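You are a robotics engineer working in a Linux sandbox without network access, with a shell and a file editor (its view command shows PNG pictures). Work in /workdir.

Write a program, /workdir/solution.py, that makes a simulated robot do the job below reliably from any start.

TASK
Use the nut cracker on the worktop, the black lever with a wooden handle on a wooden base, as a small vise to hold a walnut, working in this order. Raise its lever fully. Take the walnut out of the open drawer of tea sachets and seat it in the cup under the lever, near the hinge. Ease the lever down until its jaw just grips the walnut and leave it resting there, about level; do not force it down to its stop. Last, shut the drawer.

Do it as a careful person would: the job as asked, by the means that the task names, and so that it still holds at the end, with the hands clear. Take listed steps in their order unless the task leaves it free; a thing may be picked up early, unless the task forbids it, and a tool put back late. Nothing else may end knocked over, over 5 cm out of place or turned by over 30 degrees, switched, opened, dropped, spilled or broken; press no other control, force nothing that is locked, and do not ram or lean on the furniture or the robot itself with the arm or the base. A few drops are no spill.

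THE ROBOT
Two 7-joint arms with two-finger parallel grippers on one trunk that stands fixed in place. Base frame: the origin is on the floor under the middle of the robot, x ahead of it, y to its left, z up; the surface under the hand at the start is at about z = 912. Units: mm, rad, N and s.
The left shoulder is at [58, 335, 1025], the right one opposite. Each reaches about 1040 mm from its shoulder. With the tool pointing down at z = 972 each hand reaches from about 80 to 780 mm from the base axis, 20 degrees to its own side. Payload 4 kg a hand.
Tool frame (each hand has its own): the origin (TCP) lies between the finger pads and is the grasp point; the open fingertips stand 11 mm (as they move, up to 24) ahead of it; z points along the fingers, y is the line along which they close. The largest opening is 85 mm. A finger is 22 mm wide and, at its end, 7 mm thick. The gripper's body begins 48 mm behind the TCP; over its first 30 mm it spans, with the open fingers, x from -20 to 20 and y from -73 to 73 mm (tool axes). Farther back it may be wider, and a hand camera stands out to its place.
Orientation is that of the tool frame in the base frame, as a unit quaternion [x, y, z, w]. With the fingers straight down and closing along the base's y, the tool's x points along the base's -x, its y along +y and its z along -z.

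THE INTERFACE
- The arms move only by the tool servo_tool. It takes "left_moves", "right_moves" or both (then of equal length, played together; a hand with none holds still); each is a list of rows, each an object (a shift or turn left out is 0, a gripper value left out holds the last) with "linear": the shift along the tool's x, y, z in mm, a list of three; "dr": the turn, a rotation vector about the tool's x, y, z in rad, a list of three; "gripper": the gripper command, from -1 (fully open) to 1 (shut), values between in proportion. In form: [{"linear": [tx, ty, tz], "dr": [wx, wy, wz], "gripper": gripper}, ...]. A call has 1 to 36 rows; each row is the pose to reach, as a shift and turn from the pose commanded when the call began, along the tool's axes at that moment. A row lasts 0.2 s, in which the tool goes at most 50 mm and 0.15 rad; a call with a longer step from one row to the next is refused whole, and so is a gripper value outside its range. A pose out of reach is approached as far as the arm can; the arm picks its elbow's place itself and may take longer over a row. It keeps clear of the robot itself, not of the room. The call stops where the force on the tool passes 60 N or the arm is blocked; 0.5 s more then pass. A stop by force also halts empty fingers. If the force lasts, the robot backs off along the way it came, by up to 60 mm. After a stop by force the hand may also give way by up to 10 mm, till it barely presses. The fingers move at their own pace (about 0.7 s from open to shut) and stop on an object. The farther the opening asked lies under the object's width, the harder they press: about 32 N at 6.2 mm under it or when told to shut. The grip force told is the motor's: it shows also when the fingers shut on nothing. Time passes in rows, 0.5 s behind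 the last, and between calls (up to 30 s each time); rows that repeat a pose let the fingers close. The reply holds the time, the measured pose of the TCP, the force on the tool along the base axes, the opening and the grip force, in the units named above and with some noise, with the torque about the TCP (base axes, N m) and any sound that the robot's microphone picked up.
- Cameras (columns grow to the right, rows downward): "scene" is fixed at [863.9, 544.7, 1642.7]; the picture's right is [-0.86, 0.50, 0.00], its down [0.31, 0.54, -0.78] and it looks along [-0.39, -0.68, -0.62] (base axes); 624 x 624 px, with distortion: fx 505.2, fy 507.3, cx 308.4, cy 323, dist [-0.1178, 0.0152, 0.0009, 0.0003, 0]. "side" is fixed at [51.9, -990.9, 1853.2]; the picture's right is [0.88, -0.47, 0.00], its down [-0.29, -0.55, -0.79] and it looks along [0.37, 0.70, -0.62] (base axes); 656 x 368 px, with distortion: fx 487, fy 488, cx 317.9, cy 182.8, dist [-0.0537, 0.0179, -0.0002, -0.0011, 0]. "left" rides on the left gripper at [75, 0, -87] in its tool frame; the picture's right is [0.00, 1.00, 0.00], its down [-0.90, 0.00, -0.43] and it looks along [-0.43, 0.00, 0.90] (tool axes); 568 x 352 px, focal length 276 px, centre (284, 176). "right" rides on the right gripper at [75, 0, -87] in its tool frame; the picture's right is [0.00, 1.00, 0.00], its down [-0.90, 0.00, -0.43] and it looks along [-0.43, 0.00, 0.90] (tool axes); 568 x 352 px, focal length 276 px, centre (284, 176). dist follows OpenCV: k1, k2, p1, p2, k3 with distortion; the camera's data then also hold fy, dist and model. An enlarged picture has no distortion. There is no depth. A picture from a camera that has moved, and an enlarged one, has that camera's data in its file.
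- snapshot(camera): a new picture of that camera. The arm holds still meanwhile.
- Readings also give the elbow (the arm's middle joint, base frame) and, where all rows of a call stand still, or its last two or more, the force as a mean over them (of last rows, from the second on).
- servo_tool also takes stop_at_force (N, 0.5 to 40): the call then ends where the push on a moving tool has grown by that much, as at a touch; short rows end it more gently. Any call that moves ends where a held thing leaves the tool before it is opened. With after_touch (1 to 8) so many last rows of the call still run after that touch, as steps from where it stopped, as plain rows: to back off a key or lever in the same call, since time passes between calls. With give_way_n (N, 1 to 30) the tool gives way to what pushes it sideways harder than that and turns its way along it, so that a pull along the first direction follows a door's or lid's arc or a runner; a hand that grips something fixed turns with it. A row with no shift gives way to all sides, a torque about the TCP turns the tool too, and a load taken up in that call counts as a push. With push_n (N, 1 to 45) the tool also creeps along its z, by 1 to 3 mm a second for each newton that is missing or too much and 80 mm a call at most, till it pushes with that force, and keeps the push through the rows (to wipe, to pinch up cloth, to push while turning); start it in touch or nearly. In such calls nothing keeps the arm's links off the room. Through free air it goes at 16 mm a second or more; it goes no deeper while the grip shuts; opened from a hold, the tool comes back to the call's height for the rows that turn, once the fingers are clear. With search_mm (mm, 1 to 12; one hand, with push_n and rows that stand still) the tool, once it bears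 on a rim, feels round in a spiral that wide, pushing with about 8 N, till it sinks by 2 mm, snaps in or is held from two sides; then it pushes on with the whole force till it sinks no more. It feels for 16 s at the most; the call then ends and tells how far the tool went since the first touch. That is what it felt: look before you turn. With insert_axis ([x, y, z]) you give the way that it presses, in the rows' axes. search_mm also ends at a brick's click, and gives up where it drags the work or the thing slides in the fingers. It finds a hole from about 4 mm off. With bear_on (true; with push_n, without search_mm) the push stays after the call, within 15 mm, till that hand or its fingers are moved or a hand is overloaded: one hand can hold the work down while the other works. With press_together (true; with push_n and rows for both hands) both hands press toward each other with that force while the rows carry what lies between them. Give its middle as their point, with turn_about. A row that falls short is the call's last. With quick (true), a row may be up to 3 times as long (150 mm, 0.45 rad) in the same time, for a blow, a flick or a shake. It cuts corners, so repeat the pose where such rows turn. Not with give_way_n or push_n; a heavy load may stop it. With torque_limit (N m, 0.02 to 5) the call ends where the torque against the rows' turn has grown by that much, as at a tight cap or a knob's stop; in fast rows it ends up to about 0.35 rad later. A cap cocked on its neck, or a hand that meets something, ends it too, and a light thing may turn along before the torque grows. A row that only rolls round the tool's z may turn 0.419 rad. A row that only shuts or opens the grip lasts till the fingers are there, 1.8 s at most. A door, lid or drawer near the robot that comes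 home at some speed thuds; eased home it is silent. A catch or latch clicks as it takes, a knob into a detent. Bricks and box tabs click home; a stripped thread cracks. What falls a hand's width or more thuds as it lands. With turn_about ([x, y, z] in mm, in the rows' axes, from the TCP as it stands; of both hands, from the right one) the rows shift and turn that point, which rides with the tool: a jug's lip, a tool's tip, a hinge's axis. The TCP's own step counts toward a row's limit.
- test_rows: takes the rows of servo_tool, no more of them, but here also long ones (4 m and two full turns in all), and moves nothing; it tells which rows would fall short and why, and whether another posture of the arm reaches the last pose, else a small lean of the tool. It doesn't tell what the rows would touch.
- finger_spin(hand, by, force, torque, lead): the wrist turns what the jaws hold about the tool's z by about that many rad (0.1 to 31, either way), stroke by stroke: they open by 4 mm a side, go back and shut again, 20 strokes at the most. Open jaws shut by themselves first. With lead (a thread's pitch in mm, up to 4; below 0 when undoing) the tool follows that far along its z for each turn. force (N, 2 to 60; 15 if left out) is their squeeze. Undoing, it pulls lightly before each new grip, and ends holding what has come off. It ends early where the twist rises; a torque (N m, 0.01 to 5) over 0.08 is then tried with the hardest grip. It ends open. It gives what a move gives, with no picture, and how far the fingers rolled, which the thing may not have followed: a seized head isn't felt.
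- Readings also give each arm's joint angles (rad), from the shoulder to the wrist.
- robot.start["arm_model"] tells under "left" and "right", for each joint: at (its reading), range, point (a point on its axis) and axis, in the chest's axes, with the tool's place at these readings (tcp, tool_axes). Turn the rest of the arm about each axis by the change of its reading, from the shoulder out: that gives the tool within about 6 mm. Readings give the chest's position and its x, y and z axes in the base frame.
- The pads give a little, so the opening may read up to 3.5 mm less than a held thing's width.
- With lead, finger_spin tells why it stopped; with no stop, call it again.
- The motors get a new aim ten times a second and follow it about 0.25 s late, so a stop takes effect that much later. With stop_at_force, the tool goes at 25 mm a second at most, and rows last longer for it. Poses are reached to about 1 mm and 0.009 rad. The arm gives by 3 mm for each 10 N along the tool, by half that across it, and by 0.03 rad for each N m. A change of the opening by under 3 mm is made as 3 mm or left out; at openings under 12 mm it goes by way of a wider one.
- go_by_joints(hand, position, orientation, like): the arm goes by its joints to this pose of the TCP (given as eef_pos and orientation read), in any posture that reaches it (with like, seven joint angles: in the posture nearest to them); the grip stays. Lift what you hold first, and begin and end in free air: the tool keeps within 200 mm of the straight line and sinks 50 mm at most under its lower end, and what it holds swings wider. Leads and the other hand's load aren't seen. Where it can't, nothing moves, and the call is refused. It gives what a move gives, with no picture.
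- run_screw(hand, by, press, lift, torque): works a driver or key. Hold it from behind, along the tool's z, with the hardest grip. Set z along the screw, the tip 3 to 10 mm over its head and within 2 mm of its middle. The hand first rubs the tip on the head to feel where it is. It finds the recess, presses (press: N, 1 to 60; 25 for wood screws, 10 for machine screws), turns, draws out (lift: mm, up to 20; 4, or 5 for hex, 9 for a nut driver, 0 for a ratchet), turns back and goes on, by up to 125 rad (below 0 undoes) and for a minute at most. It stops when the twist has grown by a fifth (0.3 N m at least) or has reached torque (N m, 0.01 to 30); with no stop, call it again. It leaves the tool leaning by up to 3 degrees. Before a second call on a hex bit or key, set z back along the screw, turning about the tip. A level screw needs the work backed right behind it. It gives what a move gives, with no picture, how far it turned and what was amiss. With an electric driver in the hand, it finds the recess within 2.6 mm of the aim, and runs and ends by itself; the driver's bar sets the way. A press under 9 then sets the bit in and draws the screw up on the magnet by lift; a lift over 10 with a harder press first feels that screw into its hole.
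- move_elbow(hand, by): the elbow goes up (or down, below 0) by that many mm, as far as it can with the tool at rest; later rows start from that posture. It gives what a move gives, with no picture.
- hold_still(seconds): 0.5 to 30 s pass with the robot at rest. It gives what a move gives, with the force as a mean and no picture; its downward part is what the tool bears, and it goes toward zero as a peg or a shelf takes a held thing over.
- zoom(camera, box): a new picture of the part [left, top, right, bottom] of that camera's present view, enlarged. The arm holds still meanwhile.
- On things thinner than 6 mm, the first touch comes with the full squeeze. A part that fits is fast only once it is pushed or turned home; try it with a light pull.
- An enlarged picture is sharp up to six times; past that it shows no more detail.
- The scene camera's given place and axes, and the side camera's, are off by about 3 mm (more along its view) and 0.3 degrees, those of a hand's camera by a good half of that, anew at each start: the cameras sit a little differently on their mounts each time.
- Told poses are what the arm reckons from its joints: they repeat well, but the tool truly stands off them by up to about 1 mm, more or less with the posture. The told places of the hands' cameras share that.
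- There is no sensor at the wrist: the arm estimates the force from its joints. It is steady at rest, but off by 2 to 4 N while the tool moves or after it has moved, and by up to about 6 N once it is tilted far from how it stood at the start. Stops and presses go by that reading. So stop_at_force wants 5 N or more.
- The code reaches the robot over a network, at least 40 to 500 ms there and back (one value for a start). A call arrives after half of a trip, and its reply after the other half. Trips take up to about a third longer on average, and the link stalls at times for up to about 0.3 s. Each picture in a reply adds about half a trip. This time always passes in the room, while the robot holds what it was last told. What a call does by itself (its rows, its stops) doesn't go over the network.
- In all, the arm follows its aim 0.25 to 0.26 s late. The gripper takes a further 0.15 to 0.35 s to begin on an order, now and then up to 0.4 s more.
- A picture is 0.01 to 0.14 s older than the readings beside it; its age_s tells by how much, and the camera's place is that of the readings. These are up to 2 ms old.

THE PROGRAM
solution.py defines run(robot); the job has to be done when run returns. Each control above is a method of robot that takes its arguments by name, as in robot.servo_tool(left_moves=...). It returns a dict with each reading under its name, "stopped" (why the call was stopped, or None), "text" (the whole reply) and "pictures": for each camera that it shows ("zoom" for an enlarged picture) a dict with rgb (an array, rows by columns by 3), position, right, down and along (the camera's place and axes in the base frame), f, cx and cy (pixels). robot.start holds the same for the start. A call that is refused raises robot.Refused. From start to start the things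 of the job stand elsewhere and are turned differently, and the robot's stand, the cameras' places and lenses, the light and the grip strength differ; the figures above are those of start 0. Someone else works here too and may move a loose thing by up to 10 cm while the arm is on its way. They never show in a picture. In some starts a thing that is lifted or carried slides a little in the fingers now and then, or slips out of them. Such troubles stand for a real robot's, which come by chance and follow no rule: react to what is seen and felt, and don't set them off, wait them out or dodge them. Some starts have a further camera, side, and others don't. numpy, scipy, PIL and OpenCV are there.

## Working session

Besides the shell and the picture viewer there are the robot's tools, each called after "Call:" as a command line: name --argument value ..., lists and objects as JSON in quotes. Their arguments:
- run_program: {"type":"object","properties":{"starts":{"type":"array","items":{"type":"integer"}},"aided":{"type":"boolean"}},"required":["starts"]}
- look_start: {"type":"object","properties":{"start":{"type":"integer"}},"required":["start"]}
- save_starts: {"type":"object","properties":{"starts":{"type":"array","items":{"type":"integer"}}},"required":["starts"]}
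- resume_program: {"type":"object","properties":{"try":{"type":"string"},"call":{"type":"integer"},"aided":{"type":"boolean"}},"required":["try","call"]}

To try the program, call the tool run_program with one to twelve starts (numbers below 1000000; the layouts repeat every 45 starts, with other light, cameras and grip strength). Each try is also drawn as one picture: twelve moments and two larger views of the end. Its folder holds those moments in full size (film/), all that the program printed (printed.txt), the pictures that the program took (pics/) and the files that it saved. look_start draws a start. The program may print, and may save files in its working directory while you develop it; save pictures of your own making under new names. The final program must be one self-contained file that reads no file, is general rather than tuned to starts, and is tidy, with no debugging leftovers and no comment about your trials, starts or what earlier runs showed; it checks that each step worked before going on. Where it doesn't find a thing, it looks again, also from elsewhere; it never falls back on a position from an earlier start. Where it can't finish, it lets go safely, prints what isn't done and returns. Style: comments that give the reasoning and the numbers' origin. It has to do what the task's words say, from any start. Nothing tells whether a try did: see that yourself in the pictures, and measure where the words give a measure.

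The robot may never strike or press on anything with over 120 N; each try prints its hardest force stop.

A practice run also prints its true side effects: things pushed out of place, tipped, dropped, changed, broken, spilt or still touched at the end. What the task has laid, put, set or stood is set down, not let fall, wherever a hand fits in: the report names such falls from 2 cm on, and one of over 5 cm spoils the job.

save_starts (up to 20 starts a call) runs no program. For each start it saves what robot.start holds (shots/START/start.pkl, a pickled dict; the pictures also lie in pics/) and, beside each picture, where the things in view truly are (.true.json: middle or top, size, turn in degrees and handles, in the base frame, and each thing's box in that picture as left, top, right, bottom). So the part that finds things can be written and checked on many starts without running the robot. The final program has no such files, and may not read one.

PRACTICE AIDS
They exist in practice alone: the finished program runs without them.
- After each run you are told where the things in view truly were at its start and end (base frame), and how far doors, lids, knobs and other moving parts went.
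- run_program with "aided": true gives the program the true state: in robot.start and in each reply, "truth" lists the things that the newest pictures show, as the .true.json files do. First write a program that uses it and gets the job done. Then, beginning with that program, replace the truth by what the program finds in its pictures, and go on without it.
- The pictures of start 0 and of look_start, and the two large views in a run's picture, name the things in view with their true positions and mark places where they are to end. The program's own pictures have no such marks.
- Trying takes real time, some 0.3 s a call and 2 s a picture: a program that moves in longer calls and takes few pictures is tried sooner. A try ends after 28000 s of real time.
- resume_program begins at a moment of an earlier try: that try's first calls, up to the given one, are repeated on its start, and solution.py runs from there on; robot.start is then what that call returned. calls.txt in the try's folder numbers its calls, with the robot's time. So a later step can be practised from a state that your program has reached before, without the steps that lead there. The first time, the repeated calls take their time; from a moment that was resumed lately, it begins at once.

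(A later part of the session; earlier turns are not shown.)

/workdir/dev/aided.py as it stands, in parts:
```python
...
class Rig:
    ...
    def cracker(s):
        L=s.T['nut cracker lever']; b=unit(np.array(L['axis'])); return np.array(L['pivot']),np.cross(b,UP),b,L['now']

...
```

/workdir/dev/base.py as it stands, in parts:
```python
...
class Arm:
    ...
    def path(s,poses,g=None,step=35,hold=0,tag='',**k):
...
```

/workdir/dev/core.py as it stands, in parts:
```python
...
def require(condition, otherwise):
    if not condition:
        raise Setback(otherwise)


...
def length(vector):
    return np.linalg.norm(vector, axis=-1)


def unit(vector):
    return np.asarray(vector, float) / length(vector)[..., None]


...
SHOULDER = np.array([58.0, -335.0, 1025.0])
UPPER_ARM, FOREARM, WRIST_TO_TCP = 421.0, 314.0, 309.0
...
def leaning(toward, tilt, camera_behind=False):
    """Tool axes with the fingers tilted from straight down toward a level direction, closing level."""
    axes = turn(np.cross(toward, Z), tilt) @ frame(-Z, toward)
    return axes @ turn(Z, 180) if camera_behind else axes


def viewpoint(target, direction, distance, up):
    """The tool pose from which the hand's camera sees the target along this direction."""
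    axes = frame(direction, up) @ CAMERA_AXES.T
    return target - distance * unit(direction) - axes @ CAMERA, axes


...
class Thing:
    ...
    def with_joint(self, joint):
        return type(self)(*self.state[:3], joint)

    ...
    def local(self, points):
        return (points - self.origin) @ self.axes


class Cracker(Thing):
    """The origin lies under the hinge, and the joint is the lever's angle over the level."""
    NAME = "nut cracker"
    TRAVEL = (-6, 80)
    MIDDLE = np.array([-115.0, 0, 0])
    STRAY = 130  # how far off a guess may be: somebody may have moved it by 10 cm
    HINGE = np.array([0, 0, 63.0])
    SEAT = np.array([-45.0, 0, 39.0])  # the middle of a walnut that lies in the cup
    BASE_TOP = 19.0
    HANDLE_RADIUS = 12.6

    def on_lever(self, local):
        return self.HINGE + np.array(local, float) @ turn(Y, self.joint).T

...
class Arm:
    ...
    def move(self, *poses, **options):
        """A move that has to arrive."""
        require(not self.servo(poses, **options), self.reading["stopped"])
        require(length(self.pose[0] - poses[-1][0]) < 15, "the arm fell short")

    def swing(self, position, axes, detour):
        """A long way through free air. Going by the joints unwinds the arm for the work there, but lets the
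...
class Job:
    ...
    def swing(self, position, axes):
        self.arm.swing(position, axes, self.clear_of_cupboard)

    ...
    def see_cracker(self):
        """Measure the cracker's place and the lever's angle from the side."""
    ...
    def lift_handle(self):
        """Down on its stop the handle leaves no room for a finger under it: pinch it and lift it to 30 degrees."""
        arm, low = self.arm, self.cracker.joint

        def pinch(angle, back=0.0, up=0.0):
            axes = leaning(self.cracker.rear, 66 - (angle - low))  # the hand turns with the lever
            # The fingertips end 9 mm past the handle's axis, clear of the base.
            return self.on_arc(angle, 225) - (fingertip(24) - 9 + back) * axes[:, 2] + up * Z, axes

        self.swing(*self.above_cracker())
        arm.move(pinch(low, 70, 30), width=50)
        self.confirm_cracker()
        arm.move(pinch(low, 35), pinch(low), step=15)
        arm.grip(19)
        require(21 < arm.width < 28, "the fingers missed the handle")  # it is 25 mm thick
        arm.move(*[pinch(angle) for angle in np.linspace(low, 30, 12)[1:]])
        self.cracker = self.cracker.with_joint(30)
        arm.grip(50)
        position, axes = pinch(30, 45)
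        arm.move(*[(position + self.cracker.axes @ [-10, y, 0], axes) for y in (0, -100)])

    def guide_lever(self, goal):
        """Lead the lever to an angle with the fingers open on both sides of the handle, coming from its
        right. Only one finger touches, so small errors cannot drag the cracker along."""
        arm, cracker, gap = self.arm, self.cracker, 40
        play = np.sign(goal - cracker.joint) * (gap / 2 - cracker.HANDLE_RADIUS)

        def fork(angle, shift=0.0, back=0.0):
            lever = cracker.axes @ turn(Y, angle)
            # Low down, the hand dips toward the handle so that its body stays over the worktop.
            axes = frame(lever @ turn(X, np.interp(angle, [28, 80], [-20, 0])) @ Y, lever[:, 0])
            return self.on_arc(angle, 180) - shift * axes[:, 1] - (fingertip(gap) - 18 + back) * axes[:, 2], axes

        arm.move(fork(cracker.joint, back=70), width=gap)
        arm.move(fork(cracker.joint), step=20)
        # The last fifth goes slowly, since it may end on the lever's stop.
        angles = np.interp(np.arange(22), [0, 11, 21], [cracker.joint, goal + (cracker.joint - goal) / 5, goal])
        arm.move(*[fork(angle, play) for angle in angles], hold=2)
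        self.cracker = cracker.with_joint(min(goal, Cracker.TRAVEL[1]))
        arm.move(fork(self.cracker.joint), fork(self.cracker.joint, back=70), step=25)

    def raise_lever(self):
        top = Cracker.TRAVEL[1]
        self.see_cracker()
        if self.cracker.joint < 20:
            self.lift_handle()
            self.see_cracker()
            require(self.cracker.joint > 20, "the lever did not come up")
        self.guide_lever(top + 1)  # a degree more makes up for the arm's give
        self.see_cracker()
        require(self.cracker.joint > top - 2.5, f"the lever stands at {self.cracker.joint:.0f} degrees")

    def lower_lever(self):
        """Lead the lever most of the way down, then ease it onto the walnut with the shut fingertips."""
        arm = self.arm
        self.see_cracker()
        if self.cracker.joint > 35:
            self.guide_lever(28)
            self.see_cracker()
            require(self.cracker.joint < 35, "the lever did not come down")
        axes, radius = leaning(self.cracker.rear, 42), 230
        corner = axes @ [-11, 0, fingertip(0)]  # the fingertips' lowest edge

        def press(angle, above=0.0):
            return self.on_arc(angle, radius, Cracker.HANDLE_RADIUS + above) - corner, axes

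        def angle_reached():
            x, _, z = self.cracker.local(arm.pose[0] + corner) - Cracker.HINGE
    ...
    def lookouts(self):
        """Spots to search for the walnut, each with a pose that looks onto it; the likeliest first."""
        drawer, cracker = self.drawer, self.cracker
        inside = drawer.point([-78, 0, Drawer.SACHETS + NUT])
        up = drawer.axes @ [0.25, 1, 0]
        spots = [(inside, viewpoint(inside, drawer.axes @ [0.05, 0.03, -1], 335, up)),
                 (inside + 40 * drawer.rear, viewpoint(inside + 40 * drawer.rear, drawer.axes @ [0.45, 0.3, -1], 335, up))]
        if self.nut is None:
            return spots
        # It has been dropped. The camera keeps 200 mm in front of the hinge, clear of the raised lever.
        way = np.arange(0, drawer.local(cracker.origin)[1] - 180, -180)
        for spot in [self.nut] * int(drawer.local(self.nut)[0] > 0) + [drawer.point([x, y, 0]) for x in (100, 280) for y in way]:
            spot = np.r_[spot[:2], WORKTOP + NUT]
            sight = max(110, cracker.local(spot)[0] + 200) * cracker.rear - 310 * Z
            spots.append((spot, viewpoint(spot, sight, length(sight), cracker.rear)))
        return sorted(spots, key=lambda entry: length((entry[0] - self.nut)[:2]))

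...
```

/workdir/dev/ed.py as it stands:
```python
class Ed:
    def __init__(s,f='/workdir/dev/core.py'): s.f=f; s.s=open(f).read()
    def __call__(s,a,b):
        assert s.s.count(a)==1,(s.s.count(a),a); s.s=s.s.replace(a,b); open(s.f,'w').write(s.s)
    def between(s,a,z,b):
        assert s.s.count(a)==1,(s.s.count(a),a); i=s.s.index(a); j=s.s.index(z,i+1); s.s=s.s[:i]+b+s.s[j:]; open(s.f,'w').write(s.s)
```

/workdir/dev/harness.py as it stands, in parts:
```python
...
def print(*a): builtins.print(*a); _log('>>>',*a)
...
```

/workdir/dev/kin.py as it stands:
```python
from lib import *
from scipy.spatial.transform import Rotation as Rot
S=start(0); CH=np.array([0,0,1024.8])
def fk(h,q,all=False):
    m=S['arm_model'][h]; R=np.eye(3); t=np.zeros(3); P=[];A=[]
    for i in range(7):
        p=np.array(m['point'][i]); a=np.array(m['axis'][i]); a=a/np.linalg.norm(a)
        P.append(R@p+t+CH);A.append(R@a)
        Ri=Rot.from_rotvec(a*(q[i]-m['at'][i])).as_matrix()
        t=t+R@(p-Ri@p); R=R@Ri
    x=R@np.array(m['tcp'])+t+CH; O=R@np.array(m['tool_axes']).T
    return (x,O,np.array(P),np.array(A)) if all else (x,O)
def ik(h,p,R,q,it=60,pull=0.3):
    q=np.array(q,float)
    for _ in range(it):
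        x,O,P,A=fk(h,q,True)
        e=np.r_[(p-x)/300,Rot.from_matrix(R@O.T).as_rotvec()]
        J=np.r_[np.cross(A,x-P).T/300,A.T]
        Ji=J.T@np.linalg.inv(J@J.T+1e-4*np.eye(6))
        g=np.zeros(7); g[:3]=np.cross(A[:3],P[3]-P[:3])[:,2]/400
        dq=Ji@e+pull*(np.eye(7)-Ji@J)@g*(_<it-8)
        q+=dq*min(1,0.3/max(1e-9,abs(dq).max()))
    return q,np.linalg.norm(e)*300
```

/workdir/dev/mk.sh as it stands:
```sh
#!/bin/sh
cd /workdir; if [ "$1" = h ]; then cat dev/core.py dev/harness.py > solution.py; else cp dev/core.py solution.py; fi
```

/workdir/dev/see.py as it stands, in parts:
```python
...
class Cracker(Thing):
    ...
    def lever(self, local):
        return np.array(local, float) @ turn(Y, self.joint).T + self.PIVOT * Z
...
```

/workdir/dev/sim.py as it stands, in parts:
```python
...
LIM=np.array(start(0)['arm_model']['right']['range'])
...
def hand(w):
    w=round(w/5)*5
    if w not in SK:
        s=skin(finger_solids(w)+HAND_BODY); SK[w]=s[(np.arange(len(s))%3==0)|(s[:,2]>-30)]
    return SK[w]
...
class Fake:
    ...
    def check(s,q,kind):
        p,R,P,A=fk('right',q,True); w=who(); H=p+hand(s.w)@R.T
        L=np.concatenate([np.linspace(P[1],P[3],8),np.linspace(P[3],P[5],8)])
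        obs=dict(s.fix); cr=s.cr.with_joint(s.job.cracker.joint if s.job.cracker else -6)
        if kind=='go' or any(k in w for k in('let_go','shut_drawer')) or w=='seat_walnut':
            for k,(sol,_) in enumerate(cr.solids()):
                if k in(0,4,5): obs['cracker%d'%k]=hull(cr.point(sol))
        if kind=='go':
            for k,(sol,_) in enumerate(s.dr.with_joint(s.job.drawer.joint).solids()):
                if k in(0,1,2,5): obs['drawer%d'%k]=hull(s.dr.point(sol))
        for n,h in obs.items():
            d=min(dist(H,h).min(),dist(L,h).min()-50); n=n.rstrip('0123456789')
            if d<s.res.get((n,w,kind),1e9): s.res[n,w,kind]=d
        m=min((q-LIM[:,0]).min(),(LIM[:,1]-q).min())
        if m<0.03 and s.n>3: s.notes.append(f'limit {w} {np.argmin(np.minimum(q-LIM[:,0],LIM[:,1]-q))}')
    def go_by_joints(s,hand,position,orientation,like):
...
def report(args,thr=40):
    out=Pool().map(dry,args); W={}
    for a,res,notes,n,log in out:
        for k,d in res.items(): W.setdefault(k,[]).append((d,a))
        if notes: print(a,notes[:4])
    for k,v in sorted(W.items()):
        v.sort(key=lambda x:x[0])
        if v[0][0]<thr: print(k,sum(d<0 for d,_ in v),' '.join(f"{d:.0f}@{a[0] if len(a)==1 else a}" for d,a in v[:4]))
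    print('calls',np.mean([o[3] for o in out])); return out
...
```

```bash
cd /workdir; cat > dev/sim2.py <<'E'
import sys; sys.path.insert(0,'dev')
from sim import *
if sys.argv[1]=='c':
    report([(i,d) for i,ds in [(17,[(50,0,0),(90,0,0),(0,-100,0),(0,90,0),(0,0,20),(0,0,-20)]),(1,[(0,60,0),(70,0,0),(-15,0,20),(0,0,-20),(100,-20,0)]),(41,[(0,-100,0),(100,0,0),(0,0,-20),(0,0,20)]),(13,[(70,70,0),(100,0,0),(0,100,0)]),(21,[(70,70,0),(100,0,0)]),(24,[(100,0,0),(70,70,0)])] for d in ds],20)
else:
    report([(i,(0,0,0),d) for i,ds in [(17,[(30,0),(120,-30),(200,-100),(100,-250),(200,-300),(300,-300),(60,-420)]),(1,[(40,50),(150,50),(100,-130),(200,-170),(200,-340)]),(41,[(100,-200),(200,-390),(250,-100),(150,-570)]),(21,[(60,-100),(150,-200)])] for d in ds],20)
E
export OMP_NUM_THREADS=1; python3 dev/sim2.py c | cut -c1-200; python3 dev/sim2.py w | cut -c1-220
```

```text
(17, (0, 0, 20)) ['limit raise_lever.lift_handle 3']
(17, (0, 0, -20)) ['big step see_cracker.travel [ 0.  -1.2  0.2  3.1  0.  -1.7  1.3]', 'limit bring_walnut.carry 3', 'limit seat_walnut 3', 'limit seat_walnut.set_in_cup 3']
(1, (0, 0, -20)) ['Could not raise the lever at this attempt: the arm fell short.', 'Not done: raise the lever; seat the walnut in the cup; ease the lever ', 'big step survey [-0.2  0.6 -0.3 -1.4  0.2
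(41, (0, -100, 0)) ['limit bring_walnut.carry 3', 'limit raise_lever.lift_handle 3', 'limit raise_lever.lift_handle 6', 'limit seat_walnut 3']
(41, (0, 0, 20)) ['limit bring_walnut.carry 3', 'limit raise_lever.lift_handle 3', 'limit raise_lever.lift_handle 6', 'limit seat_walnut 2']
('bow', 'see_cracker.travel', 'go') 1 -146@(17, (0, 0, -20)) 25@(1, (0, 0, -20)) 31@(1, (0, 60, 0)) 39@(17, (0, -100, 0))
('bow', 'survey', 'go') 0 2@(1, (0, 0, -20)) 36@(1, (100, -20, 0)) 36@(1, (0, 60, 0)) 36@(1, (70, 0, 0))
('cracker', 'see_cracker.travel', 'go') 0 17@(17, (0, 0, -20)) 42@(1, (0, 60, 0)) 43@(41, (0, -100, 0)) 45@(1, (100, -20, 0))
('cupboard', 'lower_lever', 'se') 2 -34@(17, (90, 0, 0)) -9@(17, (50, 0, 0)) 1@(24, (100, 0, 0)) 8@(13, (100, 0, 0))
('cupboard', 'lower_lever.guide_lever', 'se') 2 -2@(21, (70, 70, 0)) -2@(1, (70, 0, 0)) 3@(1, (100, -20, 0)) 8@(13, (0, 100, 0))
('cupboard', 'lower_lever.see_cracker', 'se') 0 12@(13, (0, 100, 0)) 17@(17, (0, 90, 0)) 27@(21, (70, 70, 0)) 27@(1, (70, 0, 0))
('cupboard', 'raise_lever.lift_handle', 'go') 0 16@(1, (0, 0, -20)) 22@(1, (-15, 0, 20)) 22@(13, (100, 0, 0)) 24@(17, (90, 0, 0))
('cupboard', 'raise_lever.lift_handle', 'se') 3 -26@(17, (90, 0, 0)) -6@(17, (50, 0, 0)) -0@(24, (100, 0, 0)) 5@(13, (100, 0, 0))
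('cupboard', 'raise_lever.see_cracker', 'se') 0 12@(13, (0, 100, 0)) 17@(17, (0, 90, 0)) 27@(21, (70, 70, 0)) 27@(1, (70, 0, 0))
('cupboard', 'seat_walnut', 'se') 0 3@(17, (90, 0, 0)) 8@(17, (50, 0, 0)) 13@(24, (70, 70, 0)) 14@(24, (100, 0, 0))
('cupboard', 'seat_walnut.set_in_cup', 'se') 0 9@(17, (90, 0, 0)) 32@(17, (50, 0, 0)) 35@(24, (100, 0, 0)) 39@(13, (100, 0, 0))
('cupboard', 'see_cracker.travel', 'go') 2 -56@(17, (0, 0, -20)) -1@(1, (100, -20, 0)) 0@(21, (70, 70, 0)) 3@(1, (70, 0, 0))
('cupboard', 'see_drawer.travel', 'go') 0 16@(24, (70, 70, 0)) 17@(13, (70, 70, 0)) 18@(17, (0, 90, 0)) 19@(21, (70, 70, 0))
('cupboard', 'set_in_cup.carry', 'se') 1 -2@(17, (90, 0, 0)) 31@(17, (50, 0, 0)) 38@(24, (100, 0, 0)) 39@(13, (100, 0, 0))
('wall', 'lower_lever.guide_lever', 'se') 0 4@(17, (0, 0, 20)) 25@(17, (90, 0, 0)) 65@(17, (50, 0, 0)) 76@(24, (100, 0, 0))
('wall', 'raise_lever.guide_lever', 'se') 0 6@(17, (0, 0, 20)) 15@(17, (90, 0, 0)) 55@(17, (50, 0, 0)) 65@(24, (100, 0, 0))
('wall', 'see_cracker.travel', 'go') 0 10@(17, (0, 0, 20)) 30@(17, (90, 0, 0)) 71@(17, (50, 0, 0)) 80@(24, (100, 0, 0))
calls 102.0
(17, (0, 0, 0), (30, 0)) ['Could not seat the walnut in the cup at this attempt: the walnut slipp', 'big step see_cracker.travel [-0.2 -1.2 -0.1  3.1 -0.3 -1.8  0.2]', 'go short find_walnut.travel 23', 'go short find_wal
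(17, (0, 0, 0), (120, -30)) ['Could not seat the walnut in the cup at this attempt: the walnut slipp', 'big step see_cracker.travel [-0.2 -1.2 -0.1  3.1 -0.3 -1.8  0.2]', 'go short find_walnut.travel 23', 'go short find_
(17, (0, 0, 0), (200, -100)) ['Could not seat the walnut in the cup at this attempt: the walnut slipp', 'big step see_cracker.travel [-0.2 -1.2 -0.1  3.  -0.3 -1.7  0.2]', 'go short find_walnut.travel 23', 'go short find
(17, (0, 0, 0), (100, -250)) ['Could not seat the walnut in the cup at this attempt: the walnut slipp', 'go short find_walnut.travel 118', 'go short find_walnut.travel 23', 'go short find_walnut.travel 90']
(17, (0, 0, 0), (200, -300)) ['Could not seat the walnut in the cup at this attempt: the walnut slipp', 'go short find_walnut.travel 118', 'go short find_walnut.travel 125', 'go short find_walnut.travel 23']
(17, (0, 0, 0), (300, -300)) ['Could not seat the walnut in the cup at this attempt: the walnut slipp', 'go short find_walnut.travel 118', 'go short find_walnut.travel 125', 'go short find_walnut.travel 23']
(17, (0, 0, 0), (60, -420)) ['Could not seat the walnut in the cup at this attempt: the walnut slipp', 'go short find_walnut.travel 118', 'go short find_walnut.travel 125', 'go short find_walnut.travel 23']
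(1, (0, 0, 0), (40, 50)) ['Could not seat the walnut in the cup at this attempt: the walnut slipp', 'big step see_cracker.travel [ 0.1 -1.3 -0.2  3.1 -0.2 -1.8 -0.2]', 'go short find_walnut.travel 90', 'limit bring_walnu
(1, (0, 0, 0), (150, 50)) ['Could not seat the walnut in the cup at this attempt: the walnut slipp', 'big step see_cracker.travel [ 0.1 -1.3 -0.2  3.1 -0.2 -1.8 -0.2]', 'go short find_walnut.travel 90', 'limit bring_waln
(1, (0, 0, 0), (100, -130)) ['Could not seat the walnut in the cup at this attempt: the walnut slipp', 'big step see_cracker.travel [ 0.1 -1.3 -0.2  3.  -0.2 -1.8 -0.1]', 'go short find_walnut.travel 90', 'limit bring_wa
(1, (0, 0, 0), (200, -170)) ['Could not seat the walnut in the cup at this attempt: the walnut slipp', 'go short find_walnut.travel 118', 'go short find_walnut.travel 90', 'limit find_walnut.travel 3']
(1, (0, 0, 0), (200, -340)) ['Could not seat the walnut in the cup at this attempt: the walnut slipp', 'go short find_walnut.travel 118', 'go short find_walnut.travel 90', 'go short find_walnut.travel 95']
(41, (0, 0, 0), (100, -200)) ['Could not seat the walnut in the cup at this attempt: the walnut slipp', 'go short find_walnut.travel 118', 'go short find_walnut.travel 90', 'limit find_walnut.travel 3']
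(41, (0, 0, 0), (200, -390)) ['Could not seat the walnut in the cup at this attempt: the walnut slipp', 'go short find_walnut.travel 118', 'go short find_walnut.travel 90', 'go short find_walnut.travel 95']
(41, (0, 0, 0), (250, -100)) ['Could not seat the walnut in the cup at this attempt: the walnut slipp', 'big step see_cracker.travel [ 0.3 -1.2 -1.   3.7 -0.4 -2.1 -1.5]', 'go short find_walnut.travel 118', 'go short fin
(41, (0, 0, 0), (150, -570)) ['Could not seat the walnut in the cup at this attempt: the walnut slipp', 'go short find_walnut.travel 118', 'go short find_walnut.travel 90', 'go short find_walnut.travel 95']
(21, (0, 0, 0), (60, -100)) ['Could not seat the walnut in the cup at this attempt: the walnut slipp', 'big step see_cracker.travel [-0.  -1.2 -0.1  2.9 -0.2 -1.7  0.2]', 'go short find_walnut.travel 21', 'go short find_
(21, (0, 0, 0), (150, -200)) ['Could not seat the walnut in the cup at this attempt: the walnut slipp', 'go short find_walnut.travel 21', 'go short find_walnut.travel 43', 'go short find_walnut.travel 71']
('bow', 'see_cracker.travel', 'go') 8 -278@(41, (0, 0, 0), (250, -100)) -158@(1, (0, 0, 0), (150, 50)) -157@(1, (0, 0, 0), (40, 50)) -146@(1, (0, 0, 0), (100, -130))
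('cracker', 'seat_walnut', 'se') 2 -22@(21, (0, 0, 0), (60, -100)) -5@(41, (0, 0, 0), (250, -100)) 25@(17, (0, 0, 0), (200, -100)) 27@(17, (0, 0, 0), (120, -30))
('cupboard', 'bring_walnut.carry', 'se') 0 10@(17, (0, 0, 0), (300, -300)) 75@(17, (0, 0, 0), (200, -100)) 75@(17, (0, 0, 0), (200, -300)) 75@(17, (0, 0, 0), (120, -30))
('cupboard', 'lower_lever.guide_lever', 'se') 0 16@(1, (0, 0, 0), (150, 50)) 16@(1, (0, 0, 0), (40, 50)) 16@(1, (0, 0, 0), (200, -170)) 16@(1, (0, 0, 0), (100, -130))
('cupboard', 'seat_walnut.pick_walnut', 'se') 0 9@(17, (0, 0, 0), (300, -300)) 65@(17, (0, 0, 0), (200, -300)) 70@(1, (0, 0, 0), (200, -340)) 82@(1, (0, 0, 0), (200, -170))
('cupboard', 'see_cracker.travel', 'go') 4 -46@(21, (0, 0, 0), (60, -100)) -35@(1, (0, 0, 0), (150, 50)) -35@(1, (0, 0, 0), (40, 50)) -23@(1, (0, 0, 0), (100, -130))
calls 124.88888888888889
```

```bash
cd /workdir; python3 - <<'E'
import sys; sys.path.insert(0,'dev')
from ed import Ed
rep=Ed()
rep('pinch it and lift it to 30 degrees."""','pinch it and lift it part way."""')
rep('leaning(self.cracker.rear, 66 - (angle - low))','leaning(self.cracker.rear, 60 - (angle - low))')
rep('np.linspace(low, 30, 12)','np.linspace(low, Cracker.PART_WAY, 11)')
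rep('self.cracker = self.cracker.with_joint(30)','self.cracker = self.cracker.with_joint(Cracker.PART_WAY)')
rep('pinch(30, 45)','pinch(Cracker.PART_WAY, 45)')
rep('''    TRAVEL = (-6, 80)
''','''    TRAVEL = (-6, 80)
    PART_WAY = 23  # from about here up, the open hand fits round the handle
''')
rep('''        if self.cracker.joint < 20:
            self.lift_handle()
            self.see_cracker()
            require(self.cracker.joint > 20, "the lever did not come up")''','''        if self.cracker.joint < Cracker.PART_WAY - 5:
            self.lift_handle()
            self.see_cracker()
            require(self.cracker.joint > Cracker.PART_WAY - 5, "the lever did not come up")''')
rep('''        if self.cracker.joint > 35:
            self.guide_lever(28)
            self.see_cracker()
            require(self.cracker.joint < 35, "the lever did not come down")''','''        if self.cracker.joint > Cracker.PART_WAY + 5:
            self.guide_lever(Cracker.PART_WAY)
            self.see_cracker()
            require(self.cracker.joint < Cracker.PART_WAY + 5, "the lever did not come down")''')
rep("np.interp(angle, [28, 80], [-20, 0])","np.interp(angle, [cracker.PART_WAY, 80], [-20, 0])")
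rep('''        arm.move(fork(cracker.joint, back=70), width=gap)
''','''        self.swing(*fork(cracker.joint, back=130))
        arm.move(fork(cracker.joint, back=70), width=gap)
''')
rep('''        # It has been dropped. The camera keeps 200 mm in front of the hinge, clear of the raised lever.
''','''        # It has been dropped.
''')
rep('''            sight = max(110, cracker.local(spot)[0] + 200) * cracker.rear - 310 * Z
            spots.append((spot, viewpoint(spot, sight, length(sight), cracker.rear)))''','''            # The camera stays within 600 mm of the shoulder, and 200 mm in front of the raised lever's hinge.
            away = (spot - SHOULDER) * [1, 1, 0]
            sight = max(60, length(away) - 600) * unit(away) - 310 * Z
            sight += max(0, cracker.local(spot - sight)[0] + 200) * cracker.rear
            spots.append((spot, viewpoint(spot, sight, length(sight), sight * [1, 1, 0])))''')
s=open('dev/kin.py').read()
s=s.replace("        q+=dq*min(1,0.3/max(1e-9,abs(dq).max()))\n","        q+=dq*min(1,0.3/max(1e-9,abs(dq).max())); q[3]=np.clip(q[3],0.035,2.53)\n")
open('dev/kin.py','w').write(s)
s=open('dev/sim.py').read()
s=s.replace("if notes: print(a,notes[:4])","notes=list({n.rstrip('0123456789 ') if 'short' in n else n:n for n in notes if 'slipp' not in n}.values())\n        if notes: print(a,notes[:5])")
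s=s.replace("{np.argmin(np.minimum(q-LIM[:,0],LIM[:,1]-q))}","{np.argmin(np.minimum(q-LIM[:,0],LIM[:,1]-q))}{\"-+\"[int((q-LIM[:,0]).min()>0.03)]}")
open('dev/sim.py','w').write(s)
E
export OMP_NUM_THREADS=1; python3 dev/sim.py | cut -c1-200; echo; python3 dev/sim2.py c | cut -c1-200; echo; python3 dev/sim2.py w | cut -c1-220
```

```text
(26,) ['short seat_walnut 3']
('bow', 'see_cracker.travel', 'go') 0 26@25 37@28 38@1 39@6
('bow', 'see_drawer.travel', 'go') 0 38@25 38@20 38@10 38@14
('bow', 'survey', 'go') 0 25@2 25@19 38@1 40@23
('cupboard', 'lower_lever', 'go') 0 35@6 35@28 35@1 35@35
('cupboard', 'lower_lever.guide_lever', 'go') 0 25@35 26@42 26@2 26@7
('cupboard', 'lower_lever.guide_lever', 'se') 0 40@42 40@7 40@35 40@1
('cupboard', 'raise_lever.guide_lever', 'se') 0 37@40 37@7 37@27 37@31
('cupboard', 'raise_lever.lift_handle', 'go') 0 21@39 21@2 22@0 23@17
('cupboard', 'seat_walnut', 'se') 0 24@17 32@9 39@22 44@16
('cupboard', 'seat_walnut.set_in_cup', 'se') 0 39@17 44@9 53@22 57@16
('cupboard', 'see_cracker.travel', 'go') 0 22@2 23@0 23@39 23@25
('cupboard', 'see_drawer.travel', 'go') 0 32@28 34@1 35@6 38@17
calls 105.95555555555555

(17, (0, 0, -20)) ['limit bring_walnut.carry 5-', 'short bring_walnut.carry 139']
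(1, (0, 0, -20)) ['Could not raise the lever at this attempt: the arm fell short.', 'Not done: raise the lever; seat the walnut in the cup; ease the lever ', 'big step raise_lever.lift_handle [-1.1  0
(41, (0, -100, 0)) ['Could not seat the walnut in the cup at this attempt: the arm fell sho', 'big step find_walnut.travel [-0.9 -0.6 -1.4 -0.   0.2  0.3 -0.4]', 'limit bring_walnut.carry 3+', 'limit 
(41, (0, 0, 20)) ['Could not raise the lever at this attempt: the arm fell short.', 'Not done: raise the lever; seat the walnut in the cup; ease the lever ', 'limit let_go 3+', 'limit raise_lever.lift
('bow', 'raise_lever.lift_handle', 'go') 1 -408@(1, (0, 0, -20)) 38@(17, (0, 0, -20)) 39@(1, (0, 60, 0)) 42@(17, (50, 0, 0))
('bow', 'see_cracker.travel', 'go') 1 -263@(1, (0, 0, -20)) 37@(17, (0, 0, -20)) 38@(1, (0, 60, 0)) 39@(41, (0, 0, 20))
('bow', 'survey', 'go') 1 -508@(1, (0, 0, -20)) 36@(1, (100, -20, 0)) 36@(1, (0, 60, 0)) 36@(1, (70, 0, 0))
('cupboard', 'lower_lever', 'se') 1 -23@(17, (90, 0, 0)) 3@(17, (50, 0, 0)) 13@(24, (100, 0, 0)) 20@(13, (100, 0, 0))
('cupboard', 'lower_lever.guide_lever', 'go') 0 16@(17, (0, 90, 0)) 17@(13, (0, 100, 0)) 17@(21, (70, 70, 0)) 24@(1, (-15, 0, 20))
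('cupboard', 'lower_lever.see_cracker', 'se') 0 12@(13, (0, 100, 0)) 17@(17, (0, 90, 0)) 27@(21, (70, 70, 0)) 27@(1, (70, 0, 0))
('cupboard', 'raise_lever.lift_handle', 'go') 1 -90@(1, (0, 0, -20)) 22@(1, (-15, 0, 20)) 22@(13, (100, 0, 0)) 24@(17, (90, 0, 0))
('cupboard', 'raise_lever.lift_handle', 'se') 2 -46@(1, (0, 0, -20)) -7@(17, (90, 0, 0)) 17@(17, (50, 0, 0)) 18@(24, (100, 0, 0))
('cupboard', 'raise_lever.see_cracker', 'se') 0 12@(13, (0, 100, 0)) 17@(17, (0, 90, 0)) 27@(21, (70, 70, 0)) 27@(1, (100, -20, 0))
('cupboard', 'seat_walnut', 'se') 0 3@(17, (90, 0, 0)) 8@(17, (50, 0, 0)) 13@(24, (70, 70, 0)) 14@(24, (100, 0, 0))
('cupboard', 'seat_walnut.set_in_cup', 'se') 0 9@(17, (90, 0, 0)) 32@(17, (50, 0, 0)) 35@(24, (100, 0, 0)) 39@(13, (100, 0, 0))
('cupboard', 'see_cracker.travel', 'go') 3 -90@(1, (0, 0, -20)) -0@(1, (100, -20, 0)) -0@(21, (70, 70, 0)) 3@(1, (70, 0, 0))
('cupboard', 'see_drawer.travel', 'go') 0 16@(24, (70, 70, 0)) 17@(13, (70, 70, 0)) 18@(17, (0, 90, 0)) 19@(21, (70, 70, 0))
('cupboard', 'set_in_cup.carry', 'se') 1 -2@(17, (90, 0, 0)) 31@(17, (50, 0, 0)) 38@(24, (100, 0, 0)) 39@(13, (100, 0, 0))
('cupboard', 'survey', 'go') 1 -74@(1, (0, 0, -20)) 35@(24, (100, 0, 0)) 35@(17, (90, 0, 0)) 35@(17, (50, 0, 0))
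('cupboard', 'survey', 'se') 0 19@(1, (0, 0, -20)) 35@(24, (100, 0, 0)) 35@(17, (90, 0, 0)) 35@(17, (50, 0, 0))
('drawer', 'see_cracker.travel', 'go') 1 -56@(1, (0, 0, -20)) 109@(1, (0, 60, 0)) 112@(17, (0, 0, -20)) 113@(1, (70, 0, 0))
('tap', 'see_cracker.travel', 'go') 1 -59@(1, (0, 0, -20)) 23@(41, (0, 0, 20)) 35@(17, (0, -100, 0)) 48@(41, (0, -100, 0))
('wall', 'lower_lever.guide_lever', 'se') 0 6@(17, (0, 0, 20)) 25@(17, (90, 0, 0)) 65@(17, (50, 0, 0)) 76@(24, (100, 0, 0))
('wall', 'raise_lever.guide_lever', 'se') 0 6@(17, (0, 0, 20)) 15@(17, (90, 0, 0)) 55@(17, (50, 0, 0)) 65@(24, (100, 0, 0))
('wall', 'see_cracker.travel', 'go') 0 10@(17, (0, 0, 20)) 29@(17, (90, 0, 0)) 46@(1, (0, 0, -20)) 70@(17, (50, 0, 0))
calls 103.81818181818181

(17, (0, 0, 0), (100, -250)) ['limit find_walnut.travel 4-', 'limit seat_walnut.find_walnut 4-']
(17, (0, 0, 0), (200, -300)) ['limit find_walnut.travel 4-', 'limit find_walnut.travel 6-', 'limit seat_walnut.find_walnut 4-', 'limit seat_walnut.find_walnut 6-', 'limit see_drawer.travel 6-']
(17, (0, 0, 0), (300, -300)) ['limit find_walnut.travel 4-', 'limit find_walnut.travel 6-', 'limit seat_walnut.find_walnut 4-', 'limit seat_walnut.find_walnut 6-', 'limit see_drawer.travel 6-']
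(17, (0, 0, 0), (60, -420)) ['limit find_walnut.travel 4-', 'limit find_walnut.travel 6-', 'limit seat_walnut.find_walnut 4-', 'limit seat_walnut.find_walnut 6-', 'limit see_drawer.travel 6-']
(1, (0, 0, 0), (200, -170)) ['limit find_walnut.travel 4-', 'limit seat_walnut.find_walnut 4-']
(1, (0, 0, 0), (200, -340)) ['limit find_walnut.travel 4-', 'limit seat_walnut.find_walnut 4-']
(41, (0, 0, 0), (100, -200)) ['limit find_walnut.travel 4-', 'limit seat_walnut.find_walnut 4-']
(41, (0, 0, 0), (200, -390)) ['limit find_walnut.travel 4-', 'limit seat_walnut.find_walnut 4-']
(41, (0, 0, 0), (250, -100)) ['limit find_walnut.travel 4-', 'limit seat_walnut.find_walnut 4-']
(41, (0, 0, 0), (150, -570)) ['Could not seat the walnut in the cup at this attempt: the hand met som', 'Not done: seat the walnut in the cup; ease the lever onto the walnut; ', 'limit find_walnut.travel 4-', 'limit let_
(21, (0, 0, 0), (60, -100)) ['limit let_go 3-', 'short let_go 204']
(21, (0, 0, 0), (150, -200)) ['limit let_go 3-', 'short let_go 204']
('bow', 'see_cracker.travel', 'go') 0 13@(1, (0, 0, 0), (200, -340)) 38@(1, (0, 0, 0), (40, 50)) 38@(1, (0, 0, 0), (150, 50)) 38@(1, (0, 0, 0), (100, -130))
('cracker', 'let_go', 'se') 0 20@(41, (0, 0, 0), (150, -570)) 80@(21, (0, 0, 0), (60, -100)) 80@(21, (0, 0, 0), (150, -200)) 81@(1, (0, 0, 0), (40, 50))
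('cupboard', 'bring_walnut.carry', 'se') 0 10@(17, (0, 0, 0), (300, -300)) 75@(17, (0, 0, 0), (200, -100)) 75@(17, (0, 0, 0), (200, -300)) 75@(17, (0, 0, 0), (120, -30))
('cupboard', 'seat_walnut.pick_walnut', 'se') 0 12@(17, (0, 0, 0), (300, -300)) 65@(17, (0, 0, 0), (200, -300)) 70@(1, (0, 0, 0), (200, -340)) 82@(1, (0, 0, 0), (200, -170))
('drawer', 'find_walnut.travel', 'go') 0 19@(21, (0, 0, 0), (60, -100)) 19@(21, (0, 0, 0), (150, -200)) 50@(17, (0, 0, 0), (200, -300)) 50@(17, (0, 0, 0), (300, -300))
calls 131.61111111111111
```

```bash
cd /workdir; python3 - <<'E'
import sys; sys.path.insert(0,'dev')
from ed import Ed
rep=Ed()
rep('''def elbow_up(position, axes):
    """The right arm's joint angles for a pose, with the elbow straight above the line to the wrist."""
    wrist = position - WRIST_TO_TCP * axes[:, 2] - SHOULDER
''','''def shoulder_to_wrist(position, axes):
    return position - WRIST_TO_TCP * axes[:, 2] - SHOULDER


def elbow_up(position, axes):
    """The right arm's joint angles for a pose, with the elbow straight above the line to the wrist."""
    wrist = shoulder_to_wrist(position, axes)
''')
rep('''    return np.array([pan, dip, 0, bend, -twist, nod,''','''    if abs(twist) > 2.4:  # near the forearm's limit of 3.05 rad, the wrist nods the other way instead
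        twist, nod, roll = twist - np.sign(twist) * np.pi, -nod, roll + np.pi
    return np.array([pan, dip, 0, bend, -twist, nod,''')
rep('''WRIST_TO_TCP = 421.0, 314.0, 309.0
''','''WRIST_TO_TCP = 421.0, 314.0, 309.0
REACH = (275.0, 705.0)  # from the shoulder to the wrist, 30 mm inside what the elbow's range allows
''')
rep('''                # With the arm 30 mm short of stretched, the elbow still has some bend in hand.
                if length(position - WRIST_TO_TCP * axes[:, 2] - SHOULDER) < UPPER_ARM + FOREARM - 30:''','''                if REACH[0] < length(shoulder_to_wrist(position, axes)) < REACH[1]:''')
rep('''    def swing(self, position, axes):
        self.arm.swing(position, axes, self.clear_of_cupboard)''','''    def swing(self, position, axes):
        """Go through free air to a pose, or as near to it as the arm's reach and the cupboard allow."""
        wrist = shoulder_to_wrist(position, axes)
        self.arm.swing(position - wrist + unit(wrist) * np.clip(length(wrist), *REACH), axes, self.clear_of_cupboard)''')
E
export OMP_NUM_THREADS=1; python3 dev/sim.py | cut -c1-200; echo; python3 dev/sim2.py c | grep -v cupboard| cut -c1-200; echo; python3 dev/sim2.py w | cut -c1-220; dev/mk.sh h
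```

```text
(26,) ['short seat_walnut 3']
('bow', 'see_cracker.travel', 'go') 0 26@25 37@28 38@1 39@6
('bow', 'see_drawer.travel', 'go') 0 38@25 38@20 38@10 38@14
('bow', 'survey', 'go') 0 25@2 25@19 38@1 40@23
('cupboard', 'lower_lever', 'go') 0 35@6 35@28 35@1 35@35
('cupboard', 'lower_lever.guide_lever', 'go') 0 25@35 26@42 26@2 26@7
('cupboard', 'lower_lever.guide_lever', 'se') 0 40@42 40@7 40@35 40@1
('cupboard', 'raise_lever.guide_lever', 'se') 0 37@40 37@7 37@27 37@31
('cupboard', 'raise_lever.lift_handle', 'go') 0 21@39 21@2 22@0 23@17
('cupboard', 'seat_walnut', 'se') 0 24@17 32@9 39@22 44@16
('cupboard', 'seat_walnut.set_in_cup', 'se') 0 39@17 44@9 53@22 57@16
('cupboard', 'see_cracker.travel', 'go') 0 22@2 23@0 23@39 23@25
('cupboard', 'see_drawer.travel', 'go') 0 32@28 34@1 35@6 38@17
calls 105.95555555555555

(17, (0, 0, -20)) ['limit bring_walnut.carry 5-', 'short bring_walnut.carry 139']
(1, (0, 0, -20)) ['Could not raise the lever at this attempt: the arm fell short.', 'Not done: raise the lever; seat the walnut in the cup; ease the lever ', 'big step see_cracker.travel [-0.2 -0.4 -1
(41, (0, -100, 0)) ['Could not seat the walnut in the cup at this attempt: the arm fell sho', 'big step find_walnut.travel [-0.9 -0.6 -1.4 -0.   0.2  0.3 -0.4]', 'limit bring_walnut.carry 3+', 'limit 
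(41, (0, 0, 20)) ['Could not raise the lever at this attempt: the arm fell short.', 'Not done: raise the lever; seat the walnut in the cup; ease the lever ', 'limit let_go 3+', 'limit raise_lever.lift
('bow', 'see_cracker.travel', 'go') 1 -142@(1, (0, 0, -20)) 37@(17, (0, 0, -20)) 38@(1, (0, 60, 0)) 39@(41, (0, 0, 20))
('cracker', 'let_go', 'se') 1 -2@(1, (0, 0, -20)) 60@(41, (0, 0, 20)) 112@(41, (0, -100, 0))
('drawer', 'see_cracker.travel', 'go') 1 -7@(1, (0, 0, -20)) 109@(1, (0, 60, 0)) 112@(17, (0, 0, -20)) 113@(1, (70, 0, 0))
('wall', 'let_go', 'se') 0 1@(1, (0, 0, -20)) 441@(41, (0, -100, 0)) 578@(41, (0, 0, 20))
('wall', 'lower_lever.guide_lever', 'se') 0 6@(17, (0, 0, 20)) 25@(17, (90, 0, 0)) 65@(17, (50, 0, 0)) 76@(24, (100, 0, 0))
('wall', 'raise_lever.guide_lever', 'se') 0 6@(17, (0, 0, 20)) 15@(17, (90, 0, 0)) 55@(17, (50, 0, 0)) 65@(24, (100, 0, 0))
('wall', 'see_cracker.travel', 'go') 0 10@(17, (0, 0, 20)) 29@(17, (90, 0, 0)) 70@(17, (50, 0, 0)) 77@(1, (0, 0, -20))
calls 101.86363636363636

(21, (0, 0, 0), (60, -100)) ['limit let_go 3-', 'short let_go 204']
(21, (0, 0, 0), (150, -200)) ['limit let_go 3-', 'short let_go 204']
('bow', 'see_cracker.travel', 'go') 0 13@(1, (0, 0, 0), (200, -340)) 38@(1, (0, 0, 0), (40, 50)) 38@(1, (0, 0, 0), (150, 50)) 38@(1, (0, 0, 0), (100, -130))
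('cupboard', 'bring_walnut.carry', 'se') 0 10@(17, (0, 0, 0), (300, -300)) 75@(17, (0, 0, 0), (200, -100)) 75@(17, (0, 0, 0), (200, -300)) 75@(17, (0, 0, 0), (120, -30))
('cupboard', 'seat_walnut.pick_walnut', 'se') 0 12@(17, (0, 0, 0), (300, -300)) 65@(17, (0, 0, 0), (200, -300)) 70@(1, (0, 0, 0), (200, -340)) 82@(1, (0, 0, 0), (200, -170))
('drawer', 'find_walnut.travel', 'go') 0 19@(21, (0, 0, 0), (60, -100)) 19@(21, (0, 0, 0), (150, -200)) 52@(1, (0, 0, 0), (200, -340)) 54@(17, (0, 0, 0), (200, -300))
calls 125.55555555555556
```

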